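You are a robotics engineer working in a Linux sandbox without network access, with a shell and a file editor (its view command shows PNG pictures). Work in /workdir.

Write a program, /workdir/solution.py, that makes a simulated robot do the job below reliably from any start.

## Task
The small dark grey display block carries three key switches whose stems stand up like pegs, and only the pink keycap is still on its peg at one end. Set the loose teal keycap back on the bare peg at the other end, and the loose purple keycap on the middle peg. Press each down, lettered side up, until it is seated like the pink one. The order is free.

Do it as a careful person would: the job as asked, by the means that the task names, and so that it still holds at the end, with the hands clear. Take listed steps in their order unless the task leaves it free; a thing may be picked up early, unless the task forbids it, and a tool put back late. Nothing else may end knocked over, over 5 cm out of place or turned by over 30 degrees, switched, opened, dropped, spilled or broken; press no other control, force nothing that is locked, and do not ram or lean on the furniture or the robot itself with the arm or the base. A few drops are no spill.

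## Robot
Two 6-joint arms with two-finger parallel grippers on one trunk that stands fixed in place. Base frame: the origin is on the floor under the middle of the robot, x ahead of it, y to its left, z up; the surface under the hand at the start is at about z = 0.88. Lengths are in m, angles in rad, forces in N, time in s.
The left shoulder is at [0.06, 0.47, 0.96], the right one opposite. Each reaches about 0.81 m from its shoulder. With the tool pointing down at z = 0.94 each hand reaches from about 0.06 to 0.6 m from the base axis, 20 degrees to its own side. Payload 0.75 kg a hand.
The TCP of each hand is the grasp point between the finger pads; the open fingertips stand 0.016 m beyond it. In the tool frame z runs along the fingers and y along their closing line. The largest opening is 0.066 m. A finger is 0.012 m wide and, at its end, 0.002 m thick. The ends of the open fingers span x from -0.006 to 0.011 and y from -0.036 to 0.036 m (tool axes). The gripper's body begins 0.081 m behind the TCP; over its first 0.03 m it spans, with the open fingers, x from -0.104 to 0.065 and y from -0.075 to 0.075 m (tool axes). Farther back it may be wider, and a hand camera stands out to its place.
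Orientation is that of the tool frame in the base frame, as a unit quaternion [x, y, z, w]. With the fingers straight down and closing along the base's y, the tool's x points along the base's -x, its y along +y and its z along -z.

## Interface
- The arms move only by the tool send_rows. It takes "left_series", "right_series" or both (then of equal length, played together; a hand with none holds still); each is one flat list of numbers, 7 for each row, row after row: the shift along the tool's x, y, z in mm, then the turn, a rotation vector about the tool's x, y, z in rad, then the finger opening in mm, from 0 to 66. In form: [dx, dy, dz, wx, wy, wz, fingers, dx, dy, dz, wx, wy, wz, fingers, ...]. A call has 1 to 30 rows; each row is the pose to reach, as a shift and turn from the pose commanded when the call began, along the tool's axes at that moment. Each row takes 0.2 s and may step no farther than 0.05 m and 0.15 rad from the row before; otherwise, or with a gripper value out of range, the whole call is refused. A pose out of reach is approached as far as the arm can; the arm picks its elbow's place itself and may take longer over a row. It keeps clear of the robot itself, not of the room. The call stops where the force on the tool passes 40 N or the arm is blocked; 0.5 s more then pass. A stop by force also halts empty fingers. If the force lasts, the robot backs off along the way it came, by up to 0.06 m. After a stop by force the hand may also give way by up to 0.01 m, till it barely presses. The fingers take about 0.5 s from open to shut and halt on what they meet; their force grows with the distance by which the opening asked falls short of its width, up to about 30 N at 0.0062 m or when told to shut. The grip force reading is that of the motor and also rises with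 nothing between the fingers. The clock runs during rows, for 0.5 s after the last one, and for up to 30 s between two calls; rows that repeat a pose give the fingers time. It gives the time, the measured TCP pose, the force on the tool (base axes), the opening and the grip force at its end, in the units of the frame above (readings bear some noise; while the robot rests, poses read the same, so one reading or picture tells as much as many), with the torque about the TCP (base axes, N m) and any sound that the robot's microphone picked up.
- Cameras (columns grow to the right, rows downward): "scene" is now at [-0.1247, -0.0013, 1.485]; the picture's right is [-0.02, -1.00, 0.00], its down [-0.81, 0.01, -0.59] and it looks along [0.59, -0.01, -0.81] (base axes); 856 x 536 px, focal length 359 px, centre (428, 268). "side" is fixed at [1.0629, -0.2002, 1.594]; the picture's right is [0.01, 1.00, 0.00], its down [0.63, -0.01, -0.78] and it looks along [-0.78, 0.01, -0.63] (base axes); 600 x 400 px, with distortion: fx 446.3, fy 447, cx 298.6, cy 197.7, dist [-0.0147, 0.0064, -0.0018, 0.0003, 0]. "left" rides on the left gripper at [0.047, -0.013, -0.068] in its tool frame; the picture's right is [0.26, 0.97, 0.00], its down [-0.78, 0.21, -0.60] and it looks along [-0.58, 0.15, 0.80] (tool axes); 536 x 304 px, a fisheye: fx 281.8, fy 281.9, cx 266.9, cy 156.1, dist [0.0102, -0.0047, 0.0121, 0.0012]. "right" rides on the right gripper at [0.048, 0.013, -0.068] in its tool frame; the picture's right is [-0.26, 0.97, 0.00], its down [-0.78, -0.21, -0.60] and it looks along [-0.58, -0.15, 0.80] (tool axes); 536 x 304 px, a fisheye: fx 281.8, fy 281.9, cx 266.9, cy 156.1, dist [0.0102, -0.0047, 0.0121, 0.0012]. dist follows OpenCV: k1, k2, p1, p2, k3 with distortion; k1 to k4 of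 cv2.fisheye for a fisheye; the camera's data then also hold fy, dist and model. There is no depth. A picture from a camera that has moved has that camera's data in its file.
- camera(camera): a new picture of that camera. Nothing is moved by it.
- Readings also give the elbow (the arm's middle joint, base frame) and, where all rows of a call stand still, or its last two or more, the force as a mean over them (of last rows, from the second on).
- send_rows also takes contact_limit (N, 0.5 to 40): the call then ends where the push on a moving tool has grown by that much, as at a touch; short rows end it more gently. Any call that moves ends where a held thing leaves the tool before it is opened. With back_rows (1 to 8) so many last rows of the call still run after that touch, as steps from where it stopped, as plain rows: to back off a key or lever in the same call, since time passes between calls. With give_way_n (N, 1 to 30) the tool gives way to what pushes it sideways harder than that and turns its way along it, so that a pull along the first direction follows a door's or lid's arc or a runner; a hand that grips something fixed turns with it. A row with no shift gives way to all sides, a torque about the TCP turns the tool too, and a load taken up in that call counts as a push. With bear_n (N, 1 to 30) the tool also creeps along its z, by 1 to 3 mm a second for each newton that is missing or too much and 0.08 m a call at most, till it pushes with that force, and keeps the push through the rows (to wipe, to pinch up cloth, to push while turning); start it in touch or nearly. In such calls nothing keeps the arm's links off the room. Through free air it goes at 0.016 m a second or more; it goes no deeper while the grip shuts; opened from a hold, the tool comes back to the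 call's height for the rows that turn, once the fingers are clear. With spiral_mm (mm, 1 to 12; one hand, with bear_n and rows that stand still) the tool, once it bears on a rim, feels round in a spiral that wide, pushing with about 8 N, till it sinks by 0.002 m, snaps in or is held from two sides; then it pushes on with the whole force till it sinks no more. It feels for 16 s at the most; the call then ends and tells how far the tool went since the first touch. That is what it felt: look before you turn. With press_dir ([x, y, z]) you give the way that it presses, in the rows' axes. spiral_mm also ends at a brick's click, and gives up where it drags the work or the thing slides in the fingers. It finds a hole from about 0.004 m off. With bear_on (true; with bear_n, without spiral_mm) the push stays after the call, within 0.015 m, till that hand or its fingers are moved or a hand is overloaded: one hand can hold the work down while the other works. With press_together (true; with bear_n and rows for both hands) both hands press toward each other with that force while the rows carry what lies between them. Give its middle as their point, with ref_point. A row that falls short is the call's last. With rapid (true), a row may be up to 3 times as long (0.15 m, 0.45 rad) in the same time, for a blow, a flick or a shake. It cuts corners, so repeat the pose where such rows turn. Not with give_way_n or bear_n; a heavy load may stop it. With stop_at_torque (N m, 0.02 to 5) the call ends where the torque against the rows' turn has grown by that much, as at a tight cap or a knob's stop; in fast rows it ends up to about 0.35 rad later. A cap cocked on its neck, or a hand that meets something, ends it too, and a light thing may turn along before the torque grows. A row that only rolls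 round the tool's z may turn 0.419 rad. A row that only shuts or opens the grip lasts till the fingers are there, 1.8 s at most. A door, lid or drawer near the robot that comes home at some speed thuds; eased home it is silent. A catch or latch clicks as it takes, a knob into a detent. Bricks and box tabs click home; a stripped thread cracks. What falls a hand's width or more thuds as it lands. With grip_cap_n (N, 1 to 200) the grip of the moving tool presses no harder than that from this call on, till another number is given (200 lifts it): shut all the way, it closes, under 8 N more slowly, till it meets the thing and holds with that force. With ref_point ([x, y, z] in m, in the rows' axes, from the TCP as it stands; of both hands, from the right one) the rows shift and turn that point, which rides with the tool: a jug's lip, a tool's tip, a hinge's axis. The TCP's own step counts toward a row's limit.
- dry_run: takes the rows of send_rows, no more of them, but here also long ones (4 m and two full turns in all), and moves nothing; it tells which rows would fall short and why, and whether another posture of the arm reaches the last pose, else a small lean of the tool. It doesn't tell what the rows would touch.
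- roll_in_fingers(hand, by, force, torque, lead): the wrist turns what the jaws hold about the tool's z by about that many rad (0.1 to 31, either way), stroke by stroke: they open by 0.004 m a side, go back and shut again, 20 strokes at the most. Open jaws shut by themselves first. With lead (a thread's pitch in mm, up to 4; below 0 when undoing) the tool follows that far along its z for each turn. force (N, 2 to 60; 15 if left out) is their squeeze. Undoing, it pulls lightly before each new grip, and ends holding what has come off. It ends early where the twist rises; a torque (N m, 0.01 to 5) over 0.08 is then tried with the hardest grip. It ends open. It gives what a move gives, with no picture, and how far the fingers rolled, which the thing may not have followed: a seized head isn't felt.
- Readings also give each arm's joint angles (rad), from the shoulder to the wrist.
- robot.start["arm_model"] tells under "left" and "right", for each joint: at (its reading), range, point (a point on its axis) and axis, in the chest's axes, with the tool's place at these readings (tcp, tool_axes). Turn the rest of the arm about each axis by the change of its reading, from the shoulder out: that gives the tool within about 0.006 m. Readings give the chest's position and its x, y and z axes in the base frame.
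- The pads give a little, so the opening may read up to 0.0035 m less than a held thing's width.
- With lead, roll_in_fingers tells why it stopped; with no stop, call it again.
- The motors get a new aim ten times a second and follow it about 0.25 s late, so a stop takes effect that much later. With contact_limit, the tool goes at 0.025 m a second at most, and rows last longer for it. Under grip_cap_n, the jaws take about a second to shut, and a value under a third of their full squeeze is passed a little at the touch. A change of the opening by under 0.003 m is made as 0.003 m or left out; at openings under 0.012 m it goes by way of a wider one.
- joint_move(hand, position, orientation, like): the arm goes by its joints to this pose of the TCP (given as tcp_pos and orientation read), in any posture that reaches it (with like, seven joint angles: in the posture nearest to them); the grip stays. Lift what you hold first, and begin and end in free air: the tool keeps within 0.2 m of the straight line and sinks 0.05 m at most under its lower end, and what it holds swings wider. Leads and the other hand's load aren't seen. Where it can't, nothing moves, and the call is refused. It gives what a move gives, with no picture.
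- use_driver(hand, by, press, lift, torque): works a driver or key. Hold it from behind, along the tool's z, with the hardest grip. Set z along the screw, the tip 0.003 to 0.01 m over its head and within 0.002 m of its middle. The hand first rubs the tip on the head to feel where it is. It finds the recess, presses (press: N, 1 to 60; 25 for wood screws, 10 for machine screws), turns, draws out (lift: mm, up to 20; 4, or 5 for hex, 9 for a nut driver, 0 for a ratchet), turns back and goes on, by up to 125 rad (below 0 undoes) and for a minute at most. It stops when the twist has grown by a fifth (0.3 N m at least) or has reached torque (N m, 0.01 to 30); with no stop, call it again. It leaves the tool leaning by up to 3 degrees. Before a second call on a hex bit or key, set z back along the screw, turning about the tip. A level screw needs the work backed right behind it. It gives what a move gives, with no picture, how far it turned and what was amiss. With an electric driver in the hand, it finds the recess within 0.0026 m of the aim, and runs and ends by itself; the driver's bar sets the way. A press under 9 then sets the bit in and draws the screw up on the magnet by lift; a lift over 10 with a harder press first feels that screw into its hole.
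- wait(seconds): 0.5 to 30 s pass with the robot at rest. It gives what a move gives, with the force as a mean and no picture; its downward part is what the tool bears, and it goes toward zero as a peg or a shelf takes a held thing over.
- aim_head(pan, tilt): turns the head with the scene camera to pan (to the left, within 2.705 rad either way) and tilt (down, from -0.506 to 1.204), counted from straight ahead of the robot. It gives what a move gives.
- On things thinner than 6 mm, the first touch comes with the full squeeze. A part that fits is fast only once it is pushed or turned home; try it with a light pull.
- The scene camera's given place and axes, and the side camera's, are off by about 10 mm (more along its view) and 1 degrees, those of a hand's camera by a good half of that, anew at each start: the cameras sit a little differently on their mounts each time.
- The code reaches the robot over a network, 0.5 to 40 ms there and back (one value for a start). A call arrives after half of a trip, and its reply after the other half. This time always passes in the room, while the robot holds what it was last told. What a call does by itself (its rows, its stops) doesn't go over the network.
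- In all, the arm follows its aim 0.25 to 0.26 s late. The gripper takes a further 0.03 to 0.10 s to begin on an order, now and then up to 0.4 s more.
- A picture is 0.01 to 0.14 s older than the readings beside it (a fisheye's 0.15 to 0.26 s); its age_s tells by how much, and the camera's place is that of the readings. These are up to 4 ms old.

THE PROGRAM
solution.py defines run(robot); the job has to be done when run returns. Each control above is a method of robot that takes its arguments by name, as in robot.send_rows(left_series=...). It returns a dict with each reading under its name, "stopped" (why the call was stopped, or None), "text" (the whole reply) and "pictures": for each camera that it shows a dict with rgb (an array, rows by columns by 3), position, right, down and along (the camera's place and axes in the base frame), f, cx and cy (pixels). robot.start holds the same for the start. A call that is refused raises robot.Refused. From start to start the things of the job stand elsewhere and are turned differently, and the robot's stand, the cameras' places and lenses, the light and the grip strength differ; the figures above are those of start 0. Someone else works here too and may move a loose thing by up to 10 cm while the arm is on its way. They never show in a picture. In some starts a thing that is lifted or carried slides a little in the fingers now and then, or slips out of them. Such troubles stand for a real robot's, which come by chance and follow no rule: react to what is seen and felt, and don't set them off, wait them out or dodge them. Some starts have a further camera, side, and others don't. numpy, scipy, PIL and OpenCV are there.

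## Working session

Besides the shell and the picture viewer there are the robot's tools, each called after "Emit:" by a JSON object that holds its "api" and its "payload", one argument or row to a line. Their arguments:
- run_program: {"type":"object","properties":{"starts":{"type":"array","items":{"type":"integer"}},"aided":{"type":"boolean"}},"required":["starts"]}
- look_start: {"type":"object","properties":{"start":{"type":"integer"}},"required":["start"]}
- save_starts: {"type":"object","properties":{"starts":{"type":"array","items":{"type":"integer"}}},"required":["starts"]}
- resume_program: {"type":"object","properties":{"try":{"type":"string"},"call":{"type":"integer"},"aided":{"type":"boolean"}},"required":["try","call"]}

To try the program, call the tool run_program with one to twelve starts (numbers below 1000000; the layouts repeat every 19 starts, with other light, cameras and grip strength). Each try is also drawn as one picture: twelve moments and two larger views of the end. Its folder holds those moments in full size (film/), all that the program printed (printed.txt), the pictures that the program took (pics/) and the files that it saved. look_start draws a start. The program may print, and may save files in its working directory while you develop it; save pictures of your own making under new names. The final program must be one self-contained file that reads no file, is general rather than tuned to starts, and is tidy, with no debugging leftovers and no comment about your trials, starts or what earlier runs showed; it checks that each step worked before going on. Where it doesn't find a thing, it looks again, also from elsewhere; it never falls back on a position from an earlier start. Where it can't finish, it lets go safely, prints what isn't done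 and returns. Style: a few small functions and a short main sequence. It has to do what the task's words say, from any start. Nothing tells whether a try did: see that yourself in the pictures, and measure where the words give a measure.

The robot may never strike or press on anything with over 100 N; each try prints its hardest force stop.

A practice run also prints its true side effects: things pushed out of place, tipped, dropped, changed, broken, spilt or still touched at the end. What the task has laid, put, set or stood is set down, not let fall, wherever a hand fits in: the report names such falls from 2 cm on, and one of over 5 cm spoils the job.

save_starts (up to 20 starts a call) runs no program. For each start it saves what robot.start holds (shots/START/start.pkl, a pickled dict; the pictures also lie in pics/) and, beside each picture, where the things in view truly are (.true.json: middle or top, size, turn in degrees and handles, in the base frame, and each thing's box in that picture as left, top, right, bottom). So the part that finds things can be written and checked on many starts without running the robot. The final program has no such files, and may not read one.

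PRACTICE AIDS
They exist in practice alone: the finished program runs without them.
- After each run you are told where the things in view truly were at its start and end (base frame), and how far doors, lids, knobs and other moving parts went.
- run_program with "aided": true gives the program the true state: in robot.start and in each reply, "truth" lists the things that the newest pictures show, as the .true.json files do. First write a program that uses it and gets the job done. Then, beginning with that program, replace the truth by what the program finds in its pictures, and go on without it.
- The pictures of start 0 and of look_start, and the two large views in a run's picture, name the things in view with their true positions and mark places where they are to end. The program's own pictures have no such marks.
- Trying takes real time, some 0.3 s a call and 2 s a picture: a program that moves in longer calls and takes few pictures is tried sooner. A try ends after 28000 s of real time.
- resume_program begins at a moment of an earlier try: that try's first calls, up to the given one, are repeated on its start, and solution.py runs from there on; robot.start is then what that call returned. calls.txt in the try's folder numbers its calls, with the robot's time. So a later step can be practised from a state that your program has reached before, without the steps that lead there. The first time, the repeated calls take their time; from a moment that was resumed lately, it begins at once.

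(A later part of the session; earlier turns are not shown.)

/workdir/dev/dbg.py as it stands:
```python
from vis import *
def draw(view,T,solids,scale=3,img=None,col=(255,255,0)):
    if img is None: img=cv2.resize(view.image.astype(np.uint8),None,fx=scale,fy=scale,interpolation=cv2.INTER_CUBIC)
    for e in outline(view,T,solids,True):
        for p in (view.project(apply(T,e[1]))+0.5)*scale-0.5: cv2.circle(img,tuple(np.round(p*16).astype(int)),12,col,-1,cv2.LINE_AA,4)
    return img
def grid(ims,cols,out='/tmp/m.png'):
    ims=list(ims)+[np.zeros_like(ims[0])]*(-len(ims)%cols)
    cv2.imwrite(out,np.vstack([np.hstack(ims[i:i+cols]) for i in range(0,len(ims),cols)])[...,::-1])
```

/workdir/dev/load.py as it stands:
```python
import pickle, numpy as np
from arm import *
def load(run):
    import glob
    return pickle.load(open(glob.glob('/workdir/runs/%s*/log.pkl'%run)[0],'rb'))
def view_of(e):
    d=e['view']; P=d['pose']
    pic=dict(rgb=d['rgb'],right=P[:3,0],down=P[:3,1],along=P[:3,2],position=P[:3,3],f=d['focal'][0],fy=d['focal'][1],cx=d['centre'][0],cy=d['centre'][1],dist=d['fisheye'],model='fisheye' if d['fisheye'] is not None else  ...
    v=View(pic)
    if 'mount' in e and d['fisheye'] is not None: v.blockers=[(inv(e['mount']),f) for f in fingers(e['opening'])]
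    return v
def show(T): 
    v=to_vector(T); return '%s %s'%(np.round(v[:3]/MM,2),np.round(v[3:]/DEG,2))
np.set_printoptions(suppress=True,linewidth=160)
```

```bash
cd /workdir/dev; cat vis.py
```

```text
import copy
import time
from collections import namedtuple
from itertools import product
from operator import itemgetter

import cv2
import numpy as np
from numpy.linalg import inv, norm
from scipy.spatial.transform import Rotation

first = itemgetter(0)
MM, DEG = 1e-3, np.pi / 180
BENCH_TINT = (0.14, -0.12)
HUES = {'teal': (180, 30, 0.35), 'purple': (60, 24, 0.35), 'pink': (12, 22, 0.24)}


def pose(R=np.eye(3), t=(0, 0, 0)):
    T = np.eye(4)
    T[:3, :3], T[:3, 3] = R, t
    return T


def shift(x=0.0, y=0.0, z=0.0):
    return pose(t=(x, y, z))


def turn(x=0.0, y=0.0, z=0.0):
    return pose(Rotation.from_rotvec([x, y, z]).as_matrix())


def from_vector(v):
    return pose(Rotation.from_rotvec(v[3:]).as_matrix(), v[:3])


def to_vector(T):
    return np.r_[T[:3, 3], Rotation.from_matrix(T[:3, :3]).as_rotvec()]


def heading(T):
    return np.arctan2(T[1, 0], T[0, 0])


def wrap(angle):
    return (angle + np.pi) % (2 * np.pi) - np.pi


def quarter_turns(T):
    return [T @ turn(z=k * np.pi / 2) for k in range(4)]


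def nearest_turn(T, like):
    return min(quarter_turns(T), key=lambda option: abs(wrap(heading(option) - heading(like))))


def apply(T, points):
    return np.asarray(points) @ T[:3, :3].T + T[:3, 3]


def unit(v):
    return v / np.maximum(norm(v, axis=-1, keepdims=True), 1e-12)


def ramp(x, none, full):
    return np.clip((x - none) / (full - none), 0, 1)


def sample(image, uv, kind=cv2.INTER_LINEAR):
    flat = uv.reshape(-1, uv.shape[-2], 2).astype(np.float32)
    parts = [cv2.remap(image, f[..., 0], f[..., 1], kind, borderMode=cv2.BORDER_REPLICATE)
             for f in np.array_split(flat, len(flat) // 30000 + 1)]
    return np.concatenate(parts).reshape(uv.shape[:-1] + image.shape[2:])


class Solid:
    """A convex body given by stacked rectangles: (z, x from, x to, y from, y to) in mm."""

    def __init__(self, kind, rings):
        self.kind, top = kind, len(rings) - 1
        self.corners = MM * np.array([[x, y, z] for z, x0, x1, y0, y1 in rings
                                      for x, y in ((x1, y1), (x0, y1), (x0, y0), (x1, y0))])
        c = self.corners
        faces = [(4 * r + i, 4 * r + (i + 1) % 4, 4 * r + i + 4) for r in range(top) for i in range(4)]
        faces += [(0, 2, 1), (4 * top, 4 * top + 1, 4 * top + 2)]
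        self.normals = unit(np.array([np.cross(c[j] - c[i], c[k] - c[i]) for i, j, k in faces]))
        self.normals *= np.sign(np.sum(self.normals * (c[[f[0] for f in faces]] - c.mean(0)), 1))[:, None]
        self.levels = np.sum(self.normals * c[[f[0] for f in faces]], 1)
        self.middles = np.array([c[np.abs(c @ n - d) < 1e-7].mean(0) for n, d in zip(self.normals, self.levels)])
        self.edges = [(4 * r + i, 4 * r + (i + 1) % 4, 4 * r + i - 4 if r else 4 * top,
                       4 * r + i if r < top else 4 * top + 1) for r in range(top + 1) for i in range(4)]
        self.edges += [(4 * r + i, 4 * r + i + 4, 4 * r + i, 4 * r + (i - 1) % 4)
                       for r in range(top) for i in range(4)]

    def placed(self, T):
        other = copy.copy(self)
        other.corners, other.middles, other.normals = apply(T, self.corners), apply(T, self.middles), self.normals @ T[:3, :3].T
        other.levels = self.levels + other.normals @ T[:3, 3]
        return other

    def hides(self, eye, points, margin=0.7 * MM):
        slope = (points - eye) @ self.normals.T
        t = (self.levels + margin - self.normals @ eye) / np.where(slope == 0, 1e-12, slope)
        enter, leave = np.where(slope < 0, t, -np.inf).max(1), np.where(slope > 0, t, np.inf).min(1)
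        return (enter < leave) & (enter < 1) & (leave > 0)


def tower(kind, x, *levels):
    return Solid(kind, [(z, x - w / 2, x + w / 2, -w / 2, w / 2) for z, w in levels])


def fingers(opening):
    half = opening / MM / 2
    return [Solid('finger', [(15.1, -0.1, 9.5, s * half, s * (half + 1.7)),
                             (-45.0, -22.0, 21.6, s * (half + 6.0), s * (half + 28.0))]) for s in (-1, 1)]


class View:
    """A picture with its lens model."""

    def __init__(self, picture):
        self.image = picture['rgb'].astype(np.float32)
        axes = np.array([picture['right'], picture['down'], picture['along']]).T
        self.pose = pose(Rotation.from_matrix(axes).as_matrix(), picture['position'])
        self.focal = np.array([picture['f'], picture.get('fy', picture['f'])])
        self.centre = np.array([picture['cx'], picture['cy']])
        self.fisheye = picture['dist'] if picture.get('model') == 'fisheye' else None
        self.blockers = []
        logs = np.log(cv2.GaussianBlur(self.image, (0, 0), 0.7) + 5)
        tint, light = logs[..., [0, 2]] - logs[..., [1]], logs.mean(2)
        warmth = tint[..., 0] - tint[..., 1]
        lit = light > np.percentile(light, 50)
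        bench = lit & (warmth > np.percentile(warmth[lit], 30))
        cast = np.median(tint[bench], 0) - BENCH_TINT
        self.tint = (tint - cast) @ np.array([1, 1j])
        self.balanced = self.image * np.exp(-np.r_[cast[0], 0, cast[1]]).astype(np.float32)
        self.warmth = self.balanced[..., 0] - self.balanced[..., 2]
        self.light = light - np.median(light[bench])
        self.maps = {}

    def map(self, name):
        """How much each pixel looks like a cap's colour, the dark block, a pale housing or the bench."""
        if name not in self.maps:
            warmth = (self.tint * np.exp(40j * DEG)).real
            if name in HUES:
                hue, width, least = HUES[name]
                off = np.abs(np.angle(self.tint * np.exp(-1j * hue * DEG))) / DEG
                m = ramp(off, width, width - 10) * ramp(np.abs(self.tint), 0.6 * least, least) * ramp(self.light, -1.7, -1.4)
            elif name == 'grey':
                m = ramp(warmth, 0.10, 0.02) * ramp(np.abs(self.tint), 0.35, 0.25)
            elif name == 'pale':
                m = ramp(np.abs(self.tint), 0.2, 0.1) * ramp(self.light, -0.35, 0.05)
            else:
                m = ramp(warmth, 0.03, 0.12)
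            self.maps[name] = m.astype(np.float32)
        return self.maps[name]

    def stain(self, colour):
        """The amount of a loose cap's colour in each pixel: none on the bench, the block or the fingers."""
        red, green, blue = np.moveaxis(self.balanced, 2, 0)
        return np.maximum(green - red if colour == 'teal' else blue - green, 0)

    def bend(self, angle):
        if self.fisheye is None:
            return np.tan(np.minimum(angle, 1.5))
        return angle * np.polyval([*self.fisheye[::-1], 1], angle ** 2)

    def project(self, points):
        angle = np.arctan2(norm(points[..., :2], axis=-1, keepdims=True), points[..., 2:])
        return unit(points[..., :2]) * self.bend(angle) * self.focal + self.centre

    def ray(self, uv):
        m = (np.asarray(uv) - self.centre) / self.focal
        angles = np.linspace(0, 1.4, 700)
        angle = np.interp(norm(m, axis=-1, keepdims=True), self.bend(angles), angles)
        return np.concatenate([unit(m) * np.sin(angle), np.cos(angle)], -1)

    def shows(self, points):
        """Which of these points (camera frame) lie in the picture and behind nothing known."""
        uv = self.project(points)
        seen = (uv > 3).all(-1) & (uv < np.array(self.image.shape[1::-1]) - 4).all(-1)
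        for T, solid in self.blockers:
            seen &= ~solid.hides(inv(T)[:3, 3], apply(inv(T), points))
        return seen


def outline(view, T, solids, inner):
    """Points on the visible edges: per edge its solid, points, direction and the side that is outside."""
    eye, found = inv(T)[:3, 3], []
    for solid in solids:
        if solid.kind == 'stem':
            continue
        front = solid.normals @ eye > solid.levels
        for number, (i, j, f, g) in enumerate(solid.edges):
            rim = front[f] != front[g]
            if not (rim or (inner and front[f] and solid.kind != 'block')) or (solid.kind == 'block' and number < 4):
                continue
            a, b = solid.corners[i], solid.corners[j]
            ends = view.project(apply(T, [a, b]))
            length = norm(ends[1] - ends[0])
            if length < 7:
                continue
            t = np.linspace(2.5 / length, 1 - 2.5 / length, int((length - 5) / 2) + 1)
            points = a + t[:, None] * (b - a)
            seen = view.shows(apply(T, points))
            for other in solids:
                if other is not solid and other.kind != 'block':
                    seen &= ~other.hides(eye, points)
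            middle = view.project(apply(T, np.array([(a + b) / 2, solid.middles[f], solid.middles[g],
                                                     solid.corners.mean(0)])))
            across = (middle[1:] - middle[0]) @ unit((ends[1] - ends[0])[::-1] * [-1, 1])
            if seen.sum() > 1 and (rim or np.abs(across[:2]).min() > 1.6):
                found.append((solid, points[seen], unit(b - a), -np.sign(across[2]) * rim, number, t[seen]))
    return found


def find_edge(view, T, points, direction, reach, polarity, image):
    """Where a straight edge truly lies in the picture: points, normals, contrast."""
    uv = view.project(apply(T, points))
    along = unit(view.project(apply(T, points + 0.1 * MM * direction)) - uv)
    normal = along[:, ::-1] * [-1, 1]
    offsets = np.arange(-reach - 1.75, reach + 1.76, 0.25)
    grid = uv[:, None] + offsets[:, None] * normal[:, None]
    profile = sum(sample(image, grid + w * along[:, None], cv2.INTER_CUBIC) for w in (-0.5, 0.5)) / 2
    profile = profile.reshape(len(uv), len(offsets), -1)
    slope, offsets = profile[:, 6:] - profile[:, :-6], offsets[3:-3]
    strength = norm(slope, axis=2)
    if polarity:
        strength *= slope.sum(2) * polarity > 0
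    rows, last = np.arange(len(uv)), len(offsets) - 1
    ends = np.arange(4, last - 3, 1 + int(reach > 2))
    a, b = [e.ravel() for e in np.meshgrid(ends, ends)]
    near = np.abs(a - b) <= 2 + 0.6 * norm(uv[-1] - uv[0])
    lines = np.round(a[near, None] + (b - a)[near, None] * np.linspace(0, 1, len(uv))).astype(int)
    line = lines[np.argmax((np.sqrt(strength[rows, lines]) * np.exp(-0.2 * (offsets[lines] / reach) ** 2)).sum(1))]
    window = np.abs(np.arange(last + 1) - line[:, None]) <= 3
    k = np.argmax(strength * window, 1).clip(1, last - 1)
    before, peak, after = strength[rows, k - 1], strength[rows, k], strength[rows, k + 1]
    fine = 0.125 * (before - after) / np.minimum(before - 2 * peak + after, -1e-6)
    peak = peak * (peak >= before) * (peak >= after)
    return uv + (offsets[k] + fine.clip(-0.25, 0.25))[:, None] * normal, normal, peak


def adjust(view, T, prior, spread, points, targets, normals, weights, scale):
    """Robust least squares of a pose on edge points, held by a prior pose."""
    x = to_vector(inv(prior) @ T)

    def errors(x):
        return np.sum((view.project(apply(prior @ from_vector(x), points)) - targets) * normals, 1)

    for _ in range(5):
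        e = errors(x)
        J = np.array([(errors(x + d) - e) / 1e-6 for d in 1e-6 * np.eye(6)]).T
        w = weights / (1 + (e / scale) ** 2) / max(scale, 0.6) ** 2
        H = J.T @ (w[:, None] * J) + np.diag(spread ** -2.0)
        x = x - np.linalg.solve(H, J.T @ (w * e) + x / spread ** 2)
    return prior @ from_vector(x), errors(x), H


POLARITY = {'block': 1, 'housing': -1}


def observe(view, T, solids, reach, image=None):
    parts = []
    for solid, points, direction, outside, number, t in outline(view, T, solids, reach <= 2):
        polarity = outside * (POLARITY.get(solid.kind, 0) if image is None else -1)
        source = image if image is not None else view.warmth if solid.kind == 'block' else view.image
        uv, normal, peak = find_edge(view, T, points, direction, reach, polarity, source)
        weight = peak ** 2 / (peak ** 2 + 12 ** 2) * (0.5 if solid.kind == 'block' else 1)
        parts.append((points, uv, normal, weight, np.full(len(t), solids.index(solid)), np.full(len(t), number), t))
    return [np.concatenate(p) for p in zip(*parts)]


def fit(view, T, solids, spread, reaches, image=None, prior=None):
    """Refines the pose T (body to camera) on the body's edges; gives it with the share of edge points that agree."""
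    prior = T if prior is None else prior
    for reach in reaches:
        seen = observe(view, T, solids, reach, image)
        if not seen or len(seen[0]) < 12:
            return T, 0.0
        T, errors, H = adjust(view, T, prior, np.asarray(spread), *seen[:4], max(0.35, reach / 4))
    return T, np.mean((np.abs(errors) < 0.7) & (seen[3] > 0.1))
```

```bash
cd /workdir/dev; cat find.py; cat r3.py; cat b.sh rs.sh sl.sh lm.py devlog.py
```

```text
from vis import *  # dev

BENCH = 0.88
PEGS = {'teal': -32, 'purple': 0, 'pink': 32}
LEGENDS = {'teal': ('Tab', 7.0, 3.3), 'purple': ('Fn', 6.9, 4.3)}
SEAT_HEIGHT, CAP_HEIGHT, TOP_SHIFT = 27.05, 8.15, 0.66
CAP = Solid('cap', [(0, -8.85, 8.85, -8.85, 8.85), (CAP_HEIGHT, TOP_SHIFT - 6.45, TOP_SHIFT + 6.45, -6.45, 6.45)])
PLAIN_CAP = tower('cap', 0, (0, 17.7), (CAP_HEIGHT, 12.9))
ON_SIDE, UPSIDE_DOWN = 106.4 * DEG, np.pi
TIPS = np.array([4.7, 0, 15.1]) * MM
HELD_SPREAD = np.r_[3 * MM, 0.15 * MM, 0.15 * MM, 8 * DEG, 10 * DEG, 1.5 * DEG]


def seat(colour):
    """A seated cap's pose on the block; a cap's x points to the top of its letters."""
    return shift(PEGS[colour] * MM, 0, SEAT_HEIGHT * MM) @ turn(z=np.pi / 2)


def resting(roll):
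    """The pose of a cap that is rolled so far about y and touches the ground, with the middle of its foot over the origin."""
    return shift(z=-apply(turn(y=roll), PLAIN_CAP.corners)[:, 2].min()) @ turn(y=roll)


def block_solids(capped):
    solids = [Solid('block', [(0, -49.6, 49.6, -19.6, 19.6), (14.7, -49.6, 49.6, -19.6, 19.6)])]
    for colour, x in PEGS.items():
        solids.append(tower('housing', x, (16.85, 14.95), (22.3, 10.6)))
        solids.append(CAP.placed(seat(colour)) if colour in capped else tower('stem', x, (22.3, 6), (26.2, 4)))
    return solids


def finger_edges(opening):
    """Lines along the outline of both fingertips (tool frame): points, direction, side that is outside."""
    lines = []
    for s in (-1, 1):
        y = s * opening / MM / 2
        for start, step, outside in (((9.5, y, 15.2), (-9.6, 0, -0.3), s), ((-0.1, y - s * 0.1, 14.9), (-8, s * 2.2, -22), s),
                                     ((9.5, y + s * 1.7, 15.2), (4.4, s * 9.6, -22), -s)):
            lines.append((MM * (start + np.linspace(0.12, 0.88, 14)[:, None] * step), unit(np.array(step)), outside))
    return lines


def find_fingers(view, T, opening):
    """The true pose of the tool in its camera's frame, from the outline of the open fingers."""
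    lines = finger_edges(opening)
    points = np.vstack([p for p, _, _ in lines])
    outward = np.vstack([s * unit(view.project(apply(T, p + MM * d)) - view.project(apply(T, p)))[:, ::-1] * [-1, 1]
                         for p, d, s in lines])
    steps = np.arange(-21, 21.1, 1.5) * MM
    moves = np.stack(np.meshgrid(steps, steps, steps), -1).reshape(-1, 3)
    uv, light = view.project(apply(T, points[::2]) + moves[:, None]), cv2.GaussianBlur(view.light, (0, 0), 1.5)
    contrast = sample(light, uv + 3 * outward[::2]) - sample(light, uv - 3 * outward[::2])
    prior = T = shift(*moves[np.argmax(contrast.clip(-0.6, 0.6).mean(1))]) @ T
    for reach in (5, 3, 2, 2):
        found = [find_edge(view, T, p, d, reach, s, view.image) for p, d, s in lines]
        uv, normals, peak = [np.concatenate(part) for part in zip(*found)]
        T, errors, _ = adjust(view, T, prior, np.r_[[5 * MM] * 3, [0.3 * DEG] * 3], points, uv, normals,
                              1.0 * (peak > 15), reach / 4)
    return T, np.mean((np.abs(errors) < 0.8) & (peak > 15))


def blobs(view, colour, height):
    """Cap-sized patches of a colour: their rays' points at that height (base frame), areas over the expected, masks."""
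    count, labels, stats, centres = cv2.connectedComponentsWithStats((view.map(colour) > 0.5).astype(np.uint8))
    found = []
    for k in range(1, count):
        ray = view.pose[:3, :3] @ view.ray(centres[k])
        if ray[2] < -0.2 and stats[k, 4] > 8:
            distance = (height - view.pose[2, 3]) / ray[2]
            size = stats[k, 4] / (view.focal[0] * 17 * MM / distance) ** 2
            point = view.pose[:3, 3] + distance * ray
            if 0.15 < size < 2.2 and 0.15 < point[0] < 0.68 and abs(point[1]) < 0.42:
                found.append((point, size, labels == k))
    return sorted(found, key=lambda blob: abs(np.log(blob[1])))


def block_marks(capped):
    """Points on and about the block, by what they should look like."""
    top = [(x, y, 14.7) for x in range(-46, 47, 4) for y in (-16, -12, 12, 16)]
    top += [(x, y, 14.7) for x in (-46, -16, 16, 46) for y in range(-8, 9, 4)]
    around = [(x, y, 12) for x in range(-48, 49, 6) for y in (-25, 25)] + [(x, y, 12) for x in (-55, 55) for y in range(-18, 19, 6)]
    marks = [('grey', 2, top), ('bench', 1, around)]
    for colour, x in PEGS.items():
        ring = [(x + a, b) for a in (-4.5, 0, 4.5) for b in (-4.5, 0, 4.5) if a or b]
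        marks.append((colour, 1, [(*p, 35.2) for p in ring]) if colour in capped else ('pale', 0.5, [(*p, 22.3) for p in ring]))
    return [(name, weight, MM * np.array(points)) for name, weight, points in marks]


def best_block(view, poses, capped):
    """Of these poses (base frame) the one at which the picture looks most like the block, and how much so."""
    poses, solids = inv(view.pose) @ np.array(poses), block_solids(capped)[1:]
    middle, score, total = poses[len(poses) // 2], 0, 0
    for name, weight, points in block_marks(capped):
        cloud = np.einsum('nij,kj->nki', poses[:, :3, :3], points) + poses[:, None, :3, 3]
        seen = view.shows(cloud.reshape(-1, 3)).reshape(cloud.shape[:2])
        score += weight * np.where(seen, sample(view.map(name), view.project(cloud)), 0.45).mean(1)
        total += weight
    return view.pose @ poses[np.argmax(score)], score.max() / total


def spot_block(view, capped):
    """The block's rough pose from its pink cap, wherever it is in the picture."""
    options = [best_block(view, [shift(*point) @ turn(z=yaw) @ shift(z=-4.5 * MM) @ inv(seat('pink'))
                                 for yaw in np.arange(0, 360, 3) * DEG], capped)
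               for point, _, _ in blobs(view, 'pink', BENCH + 31.4 * MM)[:8]]
    return max(options, key=lambda option: option[1], default=(None, 0))


def edge_search(view, T, solids, span):
    """The poses within a span of this one (camera frame) whose edges lie on most contrast, the best first."""
    edges, step = outline(view, T, solids, True), 1.6 if span > 5 * MM else 1
    if not edges:
        return []
    points = np.vstack([edge[1] for edge in edges])[::2]
    directions = np.vstack([np.tile(edge[2], (len(edge[1]), 1)) for edge in edges])[::2]
    along = unit(view.project(apply(T, points + 0.1 * MM * directions)) - view.project(apply(T, points)))
    across, image = 1.5 * step * along[:, ::-1] * [-1, 1], cv2.GaussianBlur(np.log(view.image + 10), (0, 0), step)
    moves, ray = np.arange(-span, span + 1e-6, step * MM), unit(inv(T)[:3, 3])
    turns = [pose(turn(z=a * DEG)[:3, :3], depth * MM * ray) for depth in range(-6, 7, 3) for a in range(-4, 5, 2)]
    poses = (T @ np.array([shift(x, y) for x in moves for y in moves])[:, None] @ turns).reshape(-1, 4, 4)
    uv = view.project(np.einsum('nij,kj->nki', poses[:, :3, :3], points) + poses[:, None, :3, 3])
    contrast = norm(sample(image, uv + across) - sample(image, uv - across), axis=-1)
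    return poses[np.argsort(-np.minimum(contrast, 0.35).mean(1))[:30:6]]


def track_block(view, guess, capped, span):
    """The block's fine pose within a span of a guess, and the share of its edges that agree."""
    solids, best = block_solids(capped), (guess, 0)
    for start in edge_search(view, inv(view.pose) @ guess, solids, span):
        T, agree = fit(view, start, solids, np.r_[[10 * MM] * 3, 2 * DEG, 2 * DEG, 4 * DEG], (4, 3, 2, 2, 1.5))
        if agree > best[1]:
            best = view.pose @ T, agree
        if agree > 0.72:
            break
    return best


def patch(view, colour, mask):
    """A blob as a smooth filled picture."""
    filled = np.zeros(mask.shape, np.uint8)
    cv2.fillConvexPoly(filled, cv2.convexHull(cv2.findNonZero(mask.astype(np.uint8))), 100)
    return cv2.GaussianBlur(filled.astype(np.float32), (0, 0), 1.2)


def face_points(half):
    steps = np.arange(-half, half + 0.01, 0.25)
    return MM * np.stack(np.broadcast_arrays(steps[None], steps[:, None], CAP_HEIGHT), -1)


def lettering(view, T, half=4.5):
    """The cap's top, seen square on, with its shading taken out."""
    light = np.log(view.image[..., :2].sum(2) + 20)
    detail = cv2.GaussianBlur(light, (0, 0), 0.8) - cv2.GaussianBlur(light, (0, 0), 1.8)
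    face = sample(detail, view.project(apply(T, face_points(half))), cv2.INTER_CUBIC)
    return (face - face.mean()) / (face.std() + 1e-6)


def legend(colour):
    """The word on a cap, drawn as 'lettering' shows it."""
    word, width, height = LEGENDS[colour]
    ink = cv2.putText(np.zeros((160, 300), np.uint8), word, (20, 120), cv2.FONT_HERSHEY_SIMPLEX, 3.5, 255, 15)
    x, y, w, h = cv2.boundingRect(ink)
    points = face_points(4.5)[..., :2] / MM
    uv = np.stack([x + w * (0.5 - points[..., 1] / width), y + h * (0.5 - points[..., 0] / height)], -1)
    face = sample(cv2.GaussianBlur(ink.astype(np.float32), (0, 0), 4), uv)
    return cv2.GaussianBlur(face, (0, 0), 1.2) - cv2.GaussianBlur(face, (0, 0), 3)


def read_legend(view, T, colour):
    """The quarter turn of this pose at which the cap's word reads the right way up, and how clearly it does."""
    options = [(cv2.matchTemplate(lettering(view, option @ shift(TOP_SHIFT * MM), 6), legend(colour), cv2.TM_CCOEFF_NORMED).max(), option)
               for option in quarter_turns(T)]
    return max(options, key=first)[::-1]


def fit_loose_cap(view, colour, level, roll, yaws):
    """The place of a cap that rests on the bench (tilted as 'level' is) at this roll, and how well the picture bears it out."""
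    body, options = PLAIN_CAP.placed(resting(roll)) if roll else CAP, []
    middle = body.corners.mean(0)
    for point, _, mask in blobs(view, colour, level[2, 3] + middle[2])[:2]:
        for yaw in yaws:
            T = inv(view.pose) @ pose(level[:3, :3], point) @ turn(z=yaw * DEG) @ shift(*-middle)
            T, _ = fit(view, T, [body], np.r_[[15 * MM] * 3, 1 * DEG, 1 * DEG, 20 * DEG], (6, 3), patch(view, colour, mask))
            T = T if roll else read_legend(view, T, colour)[0]
            T, agree = fit(view, T, [body], np.r_[[10 * MM] * 3, 2 * DEG, 2 * DEG, 10 * DEG], (2.5, 2, 2, 1.5))
            T, clear = (T, agree) if roll else read_legend(view, T, colour)
            if min(agree, clear + 0.05) > 0.6 and abs((view.pose @ T)[2, 3] - BENCH) < 11 * MM:
                options.append((view.pose @ T, (agree + clear) / 2))
    return max(options, key=itemgetter(1), default=(None, 0))


def lettering_marks(view, T, letters):
    """Where the letters' strokes truly lie in the picture (points, places, normals, weights), and the likeness."""
    points, face = face_points(4.5), lettering(view, T)
    uv = view.project(apply(T, points))
    steps = np.stack([np.gradient(uv, axis=1), np.gradient(uv, axis=0)], -2)
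    slope = np.linalg.solve(steps, np.stack(np.gradient((face + letters) / 2)[::-1], -1)[..., None])[..., 0]
    steep = norm(slope, axis=-1)
    use = steep > 0.35 * steep.max()
    normals = unit(slope[use])
    places = uv[use] + ((letters - face)[use] / steep[use])[:, None] * normals
    return (points[use], places, normals, 0.3 * (steep[use] / steep.max()) ** 2), np.mean(face * letters)


def foot_marks(view, T, colour, reach):
    """Where the near edge of the cap's foot truly lies in the picture, going by the cap's colour alone."""
    along = np.array([0, 1.0, 0])
    points = MM * (np.array([-8.85, 0, 0]) + np.linspace(-7.5, 7.5, 24)[:, None] * along)
    uv, normals, peak = find_edge(view, T, points, along, reach, 0, view.stain(colour))
    return points, uv, normals, peak ** 2 / (peak ** 2 + 8 ** 2)


class Likeness:
    """How a cap looked just before it was gripped; finds it again in the fingers."""

    def __init__(self, view, T, colour):
        self.colour, self.letters = colour, lettering(view, T)
        points, uv, normals, _ = foot_marks(view, T, colour, 2)
        self.fringe = np.median(np.sum((uv - view.project(apply(T, points))) * normals, 1))

    def find(self, view, expected):
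        """The cap's pose (camera frame) and how like itself it looks there."""
        match = cv2.matchTemplate(lettering(view, expected, 10.5), self.letters, cv2.TM_CCOEFF_NORMED)
        x, y = (np.array(cv2.minMaxLoc(match)[3]) - 24) * 0.25
        T = expected @ shift(x * MM, 0, 0) @ turn(x=-y / CAP_HEIGHT)
        for reach in (6, 3, 2, 1.5, 1.5):
            marks, likeness = lettering_marks(view, T, self.letters)
            points, uv, normals, weights = foot_marks(view, T, self.colour, reach)
            marks = [np.concatenate(pair) for pair in zip(marks, (points, uv - self.fringe * normals, normals, weights))]
            T, _, _ = adjust(view, T, expected, HELD_SPREAD, *marks, max(0.5, reach / 4))
        return T, likeness
from job import *  # dev
_press_on, _left = press_on, {}
def press_on(hold, block, place, capped):
    arm = hold.arm
    key = len(capped)
    if key in _left:
        return _press_on(hold, block, place, capped)
    _left[key] = 1
    rng = np.random.default_rng(int(abs(arm.tool[0, 3]) * 1e5) % 9973)
    block, drop = hover(hold, block, place, capped)
    across = abs(place[1, 0]) > 0.7
    kind = rng.integers(4)
    p = place.copy()
    if kind == 0:
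        p[:3, 3] += np.r_[rng.uniform(-3, 3, 2), 3] * MM
    elif kind == 1:
        p[:3, 3] += np.r_[rng.uniform(-14, 14), rng.uniform(-12, 12), 3] * MM
    elif kind == 2:
        p[:3, 3] += np.r_[rng.uniform(-8, 8), rng.choice([-1, 1]) * rng.uniform(7, 16), 1] * MM
    elif across:
        p[:3, 3] = np.r_[rng.uniform(-45, 45), rng.choice([-1, 1]) * 31, 4] * MM
    else:
        p[:3, 3] = np.r_[-61, rng.uniform(-15, 15), 4] * MM
    note('DROP', kind=int(kind), p=p[:3, 3] / MM)
    arm.travel(hold.tool_at(block @ p, 40 * MM if kind == 3 else 12 * MM), 45 * MM)
    arm.settle(hold.tool_at(block @ p, 0), 2 * MM, 2 * MM, 2)
    arm.set_grip(26)
    arm.move(shift(z=45 * MM) @ arm.tool)
    arm.opening = 0
    raise Trouble('dropped on purpose')
cd /workdir; python3 dev/build.py ${1:-dev} vis find arm plan job $2 && python3 -c "import ast;ast.parse(open('/workdir/solution.py').read())" && wc -l solution.py
python3 /workdir/dev/res.py "$@" | sed 's/TROUBLE/T/g; s/the block was not seen where it had been}/NOBLOCK/g; s/the fingers did not come to lie round it}/NOROUND/g; s/it was not seen lying flat where it had been}/NOFLAT/g; s/dropped on purpose}//g; s/(left hand): the held thing/SLIP/g; s/(right hand): the held thing/SLIP/g; s/the fingers did not close on it}/NOCLOSE/g; s/it no longer lay as it had}/MOVED/g; s/snapped/S/g' | cut -c1-1100
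# short log
for r in "$@"; do for d in /workdir/runs/$r*; do echo "== $d"; grep -v "^[0-9]* \(look\|settle\|send\)" $d/log.txt | cut -c1-170; done; done
from load import *
from dbg import *
import sys
L=load(sys.argv[1]); cols=int(sys.argv[2]); sc=float(sys.argv[3]); crop=list(map(int,sys.argv[4].split(','))) if sys.argv[4]!='-' else None
idx=[i for i,e in enumerate(L) if 'view' in e]
sel=eval('idx[%s]'%sys.argv[5]) if ':' in sys.argv[5] else list(map(int,sys.argv[5].split(',')))
ims=[]
for i in sel:
    im=L[i]['view']['rgb']
    if im.shape[0]!=304: im=cv2.resize(im,(536,304))
    if crop: im=im[crop[1]:crop[3],crop[0]:crop[2]]
    im=cv2.resize((255*(im/255)**.75).astype(np.uint8),None,fx=sc,fy=sc,interpolation=cv2.INTER_CUBIC)
    cv2.putText(im,str(i),(4,16),0,.55,(255,255,0),1); ims.append(im)
grid(ims,cols)
import pickle as _pickle, time as _time
_LOG = []
def note(tag, arm=None, **k):
    e = dict(tag=tag, **k)
    if arm is not None:
        e.update(side=arm.side, tool=arm.tool.copy(), aim=arm.aim.copy(), mount=arm.mount.copy(), opening=arm.opening, joints=arm.joints.copy(),
                 reply={a: b for a, b in arm.reply.items() if a not in ('pictures', 'truth')})
    if 'view' in e:
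        v = e['view']
        e['view'] = dict(rgb=v.image.astype('uint8'), pose=v.pose.copy(), focal=v.focal, centre=v.centre, fisheye=v.fisheye)
    _LOG.append(e)
    show = {a: (np.round(b, 2).tolist() if isinstance(b, (np.ndarray, float)) else b) for a, b in k.items() if a not in ('view', 'truth', 'capped') and not (isinstance(b, np.ndarray) and b.shape == (4, 4))}
    line = '%d %s' % (len(_LOG) - 1, tag)
    if tag == 'send':
        r, s = arm.reply, arm.side
        line += ' %s t%.1f p%s lag%s F%s op%.1f g%s %s' % (s[0], r['clock'], np.round(arm.tool[:3, 3] * 1000, 1).tolist(), np.round((arm.tool - arm.aim)[:3, 3] * 1000, 1).tolist(), r[s + '_ft_force'], arm.opening * 1000, r[s + '_gripper_force'], r['stopped'] or '')
        extra = {a: b for a, b in r.items() if not a.startswith(('left', 'right', 'chest', 'head')) and a not in ('pictures', 'truth', 'text', 'clock', 'stopped')}
        show = {**show['options'], **extra}
    with open('log.txt', 'a') as f: f.write(line + ' ' + (str(show).replace("'", '') if show else '') + '\n')
def _save():
    _pickle.dump(_LOG, open('log.pkl', 'wb'))
_run = run
def run(robot):
    try:
        _run(robot)
    finally:
        _save()
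```

```bash
cd /workdir/dev; sh rs.sh 032 | cut -c1-260 | head -120
```

```text
032_start0 | 10:l c2.2 l12 DROP2,p:[-34,-10,28] T@73  locate[-34,-14,17] | 94:l c12.9 l16 relay T@123 row 12 SLIP  locate[-30,-32,0] | 147:l c2.5 l16 relay T@177 row 2 SLIP  locate[-32,-33,0] | 202:l c2.5 l16 relay T@231 row 2 SLIP  | 242:l c8.6 l24 T@251 MOVE
032_start1 | 10:l c0.4 l0 DROP2,p:[-24,14,28] T@63  locate[5,34,1] | 83:l c1.4 l0 relay T@108 row 2 SLIP  locate[5,35,1] | 132:l c1.4 l0 relay | 179:l c0.7 l0 S(p3,a3,F10) chk 0.95 0.97 0.2/1.4 | 238:r c4.1 l16 DROP1,p:[13,-10,30] T@290  locate[12,-18,17] | 31
032_start2 | 10:l c0.1 l0 DROP1,p:[-37,-9,30] T@63  locate[-52,-34,6] | 83:l c1.1 l0 relay | 133:l c2.0 l-32 ROLL T@157 row 5 SLIP  locate[-70,-41,7] | 184:l c2.0 l-32 ROLL | 226:r c5.5 l20 S(p4,a3,F10) chk 0.9 0.93 0.9/1.0 | 300:l c0.8 l-20 ROLL | 343:l c0.2 
032_start7 | 11:l c1.0 l0 T@40 row 12 SLIP  | 47:l c0.3 l0 T@77 row 8 SLIP  | 84:l c0.2 l0 T@137 row 4 SLIP  locate[-15,-4,24] | 158:l c1.3 l0 relay | 206:l c4.2 l-12 T@246 row 8 SLIP  T@273 it was not found} T@300 it was not found} T@327 it was not found} | 3
032_start8 | 10:l c0.7 l0 DROP2,p:[-26,-15,28] T@79  | 88:l c2.0 l-32 ROLL | 130:l c0.7 l-20 ROLL | 187:l c2.1 l-32 ROLL T@216 row 4 SLIP  | 228:r c5.0 l-16 S(p3,a2,F10) chk 0.86 0.93 2.5/0.7 | 287:l c0.5 l0 DROP1,p:[-25,4,30] T@364  locate[-29,12,29] | 384:l 
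032_start9 locate[-80,20,1] | 27:l c1.1 l4 DROP2,p:[-25,-9,28] T@110  locate[-23,-17,23] | 131:l c2.7 l0 relay | 174:l c8.4 l-20 ROLL | 215:l c1.9 l-4 S(p3,a3,F10) chk 0.92 0.91 0.2/1.6 | 278:r c6.1 l24 DROP0,p:[-0,2,30] T@359  locate[-1,2,29] | 380:l c4.8 l16
```

```bash
cd /workdir/dev; sh rs.sh 032_start0;  sh rs.sh 032_start7; cat res.py; ls ../runs/032_start0; cat ../runs/032_start0/printed.txt | tail -20
```

```text
import sys,glob,re
for run in sys.argv[1:]:
    for d in sorted(glob.glob('/workdir/runs/%s_*'%run),key=lambda d:int(d.split('start')[1])):
        L=open(d+'/log.txt').read().split('\n')
        out=[]
        n={'cap':0,'sight':0}
        for l in L:
            w=l.split(' ',2)
            if len(w)<2: continue
            if w[1] in n: n[w[1]]+=1
            if w[1]=='plan':
                m=re.search(r'side: (\w)\w+, cost: ([\d.]+), lean: ([-\d.]+).*to: \[.*, ([\d.]+)\]',l); out.append('| %s:%s c%.1f l%d%s'%(w[0],m[1],float(m[2]),float(m[3]),(' ROLL' if 'roll: [0.0' not in l else ' relay') if float(m[4])<895 else '')); n={'cap':0,'sight':0}
            if w[1] in('snapped','nosnap'):
                out.append('%s(p%d,a%d,F%s)'%(w[1],n['cap'],n['sight'],(re.search(r'force: (\d+)',l) or '  ')[1]))
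            if w[1]=='check':
                m=re.search(r'agree: ([\d.]+), fits: ([\d.]+), miss: (\[.*\])',l); v=eval(m[3]); out.append('chk %s %s %.1f/%.1f'%(m[1],m[2],sum(x*x for x in v[:3])**.5,sum(x*x for x in v[3:])**.5))
            if w[1] in('DROP','locate'): out.append(w[1]+re.sub(r'\.\d+|[{} ]|middle:|kind:','',w[2]))
            if w[1]=='trouble': out.append('TROUBLE@%s %s'%(w[0],w[2][7:70].replace('stopped in row','row').split('left the tool')[0]))
        print(d.split('/')[-1],' '.join(out))
calls.txt
film
film.png
log.pkl
log.txt
pics
printed.txt
solution.py
Not done: the teal cap; it no longer lay as it had.
```

```bash
cd /workdir/dev; sh sl.sh 032_start7 | awk '$1>140 && $1<275'; ls ../runs/032_start7/film
```

```text
141 survey {block: [0.28, 0.13, 0.88, 0.0, -0.0, 1.47], caps: {teal: [0.298, 0.122], purple: [0.39, -0.014]}}
144 sight {agree: 0.94, b: [278.49, 138.91, 880.14]}
147 sight {agree: 0.96, b: [276.17, 137.77, 880.11]}
150 sight {agree: 0.96, b: [276.67, 138.22, 879.73]}
153 sight {agree: 0.91, b: [277.09, 136.98, 881.34]}
156 sight {agree: 0.89, b: [276.69, 137.34, 878.39]}
157 locate {middle: [-15.44, -4.48, 24.59]}
158 plan {side: left, cost: 1.31, lean: 0.0, roll: [0.0, 0.0], yaws: [-97.12, -45.0], to: [340.0, 120.0, 878.39]}
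162 sight {agree: 0.95, b: [278.31, 138.27, 880.57]}
163 aside {aside: 5.45, miss: [1.45, -1.53, 34.25, 0.72, -0.33, -0.66]}
167 sight {agree: 0.93, b: [277.93, 137.78, 880.79]}
168 aside {aside: 1.6, miss: [1.78, 2.88, 13.51, 0.51, -0.14, 0.35]}
172 sight {agree: 0.91, b: [278.38, 137.42, 880.63]}
173 aside {aside: 0.39, miss: [1.21, 0.7, 7.04, 0.11, 0.21, -0.2]}
179 sunk {miss: -0.36}
181 sight {agree: 0.86, b: [278.17, 137.22, 880.62]}
182 aside {aside: 0.5, miss: [0.34, -0.26, -1.12, -0.32, 0.96, -0.04]}
187 sight {agree: 0.79, b: [278.25, 137.73, 880.63]}
191 bare {bare: np.True_}
202 survey {block: [0.28, 0.13, 0.88, 0.0, -0.0, 1.47], caps: {teal: [0.348, 0.121], purple: [0.39, -0.013]}}
205 cap {roll: 0, agree: 0.87, v: [381.29, -23.85, 877.72, -1.03, -0.23, 0.04]}
206 plan {side: left, cost: 4.22, lean: -12.0, roll: [0.0, 0.0], yaws: [90.04, -96.0], to: [273.37, 124.15, 904.62]}
214 cap {roll: 0, agree: 0.88, v: [383.23, -14.81, 877.56, 2.21, -0.19, 0.13]}
215 aside {aside: 4.25, miss: [-7.7, -0.3, 36.44, -0.51, 3.94, 0.13]}
223 cap {roll: 0, agree: 0.85, v: [382.95, -15.84, 878.69, 2.99, -2.04, -0.21]}
224 aside {aside: 1.88, miss: [0.05, -2.18, 11.16, 1.97, 0.64, 0.26]}
230 cap {roll: 0, agree: 0.8, v: [383.33, -15.77, 878.68, 3.49, -2.15, -0.04]}
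231 aside {aside: 1.62, miss: [-2.58, -0.81, 8.42, 0.01, 0.42, -0.14]}
234 sunk {miss: -0.48}
236 cap {roll: 0, agree: 0.77, v: [383.39, -16.1, 878.71, 3.31, -1.5, -0.1]}
237 aside {aside: 1.32, miss: [-1.16, -0.38, -0.74, -0.15, -0.25, -0.05]}
246 trouble {what: stopped in row 8 (left hand): the held thing left the tool; the commanded pose is now the measured one}
249 survey {block: [0.28, 0.13, 0.88, 0.0, -0.0, 1.47], caps: {teal: [0.348, 0.121]}}
250 survey {block: [0.28, 0.13, 0.88, 0.0, -0.0, 1.47], caps: {teal: [0.348, 0.121]}}
251 survey {block: [0.28, 0.13, 0.88, 0.0, -0.0, 1.47], caps: {teal: [0.348, 0.121]}}
252 survey {block: [0.28, 0.13, 0.88, 0.0, -0.0, 1.47], caps: {teal: [0.348, 0.121]}}
255 survey {block: [0.28, 0.13, 0.88, 0.0, -0.0, 1.47], caps: {teal: [0.348, 0.121]}}
258 survey {block: [0.28, 0.13, 0.88, 0.0, -0.0, 1.47], caps: {teal: [0.348, 0.121]}}
261 survey {block: [0.28, 0.13, 0.88, 0.0, -0.0, 1.47], caps: {teal: [0.348, 0.121]}}
265 survey {block: [0.28, 0.13, 0.88, 0.0, -0.0, 1.47], caps: {teal: [0.348, 0.121]}}
268 survey {block: [0.28, 0.13, 0.88, 0.0, -0.0, 1.47], caps: {teal: [0.348, 0.121]}}
271 survey {block: [0.28, 0.13, 0.88, 0.0, -0.0, 1.47], caps: {teal: [0.348, 0.121]}}
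273 trouble {what: it was not found}
00_0s.png
01_147s.png
02_403s.png
03_540s.png
04_736s.png
05_829s.png
06_1001s.png
07_1095s.png
08_1189s.png
09_1236s.png
10_1283s.png
11_1328s.png
```

```bash
cd /workdir/dev; python3 lm.py 032_start7 3 1 - 236,249,255,258,261,265 ; grep -v "^[0-9]* \(look\|settle\)" ../runs/032_start7/log.txt | awk '$1>236 && $1<249' | cut -c1-200
```

```text
237 aside {aside: 1.32, miss: [-1.16, -0.38, -0.74, -0.15, -0.25, -0.05]}
238 send l t285.0 p[382.8, -12.4, 893.9] lag[1.0, -1.2, 4.1] F[-2.0, 1.7, 2.7] op17.0 g5.5  {grip_cap_n: 3}
239 send l t286.2 p[382.8, -12.5, 893.9] lag[1.0, -1.3, 4.1] F[-2.8, 3.1, 3.5] op17.0 g5.7  {grip_cap_n: 5}
240 send l t287.6 p[382.1, -10.4, 943.3] lag[0.8, 0.0, -19.4] F[15.2, -22.6, 1.8] op17.0 g5.4  
241 send l t294.2 p[300.6, 91.8, 947.4] lag[3.7, -2.5, -9.7] F[11.4, -18.2, -0.9] op16.6 g3.5  
242 send l t297.1 p[277.9, 119.8, 948.5] lag[0.0, 0.0, 0.0] F[-0.3, -1.5, -0.1] op0.0 g25.5 stopped in row 8 (left hand): the held thing left the tool; the commanded pose is now the measured one {hear
243 send l t297.8 p[277.2, 120.4, 946.5] lag[-0.2, -0.5, -1.9] F[5.7, -13.0, 2.4] op0.0 g25.9  
244 send l t300.0 p[277.2, 120.4, 946.4] lag[-0.2, -0.5, -2.0] F[0.3, -1.0, -0.2] op28.0 g0.0  
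245 send l t301.1 p[276.6, 121.6, 985.4] lag[-0.4, 0.9, -11.6] F[0.1, 0.8, -9.6] op28.0 g0.0  
246 trouble {what: stopped in row 8 (left hand): the held thing left the tool; the commanded pose is now the measured one}
247 send l t306.9 p[329.1, 360.5, 1064.0] lag[3.1, -1.5, -4.8] F[12.4, -6.5, 5.5] op28.0 g0.1  
248 send r t307.8 p[329.3, -360.7, 1059.5] lag[1.1, -0.4, -2.3] F[-7.1, -4.1, -1.7] op66.0 g0.0  Traceback (most recent call last):
  File "/workdir/dev/lm.py", line 9, in <module>
    im=L[i]['view']['rgb']
       ~~~~^^^^^^^^
KeyError: 'view'
```

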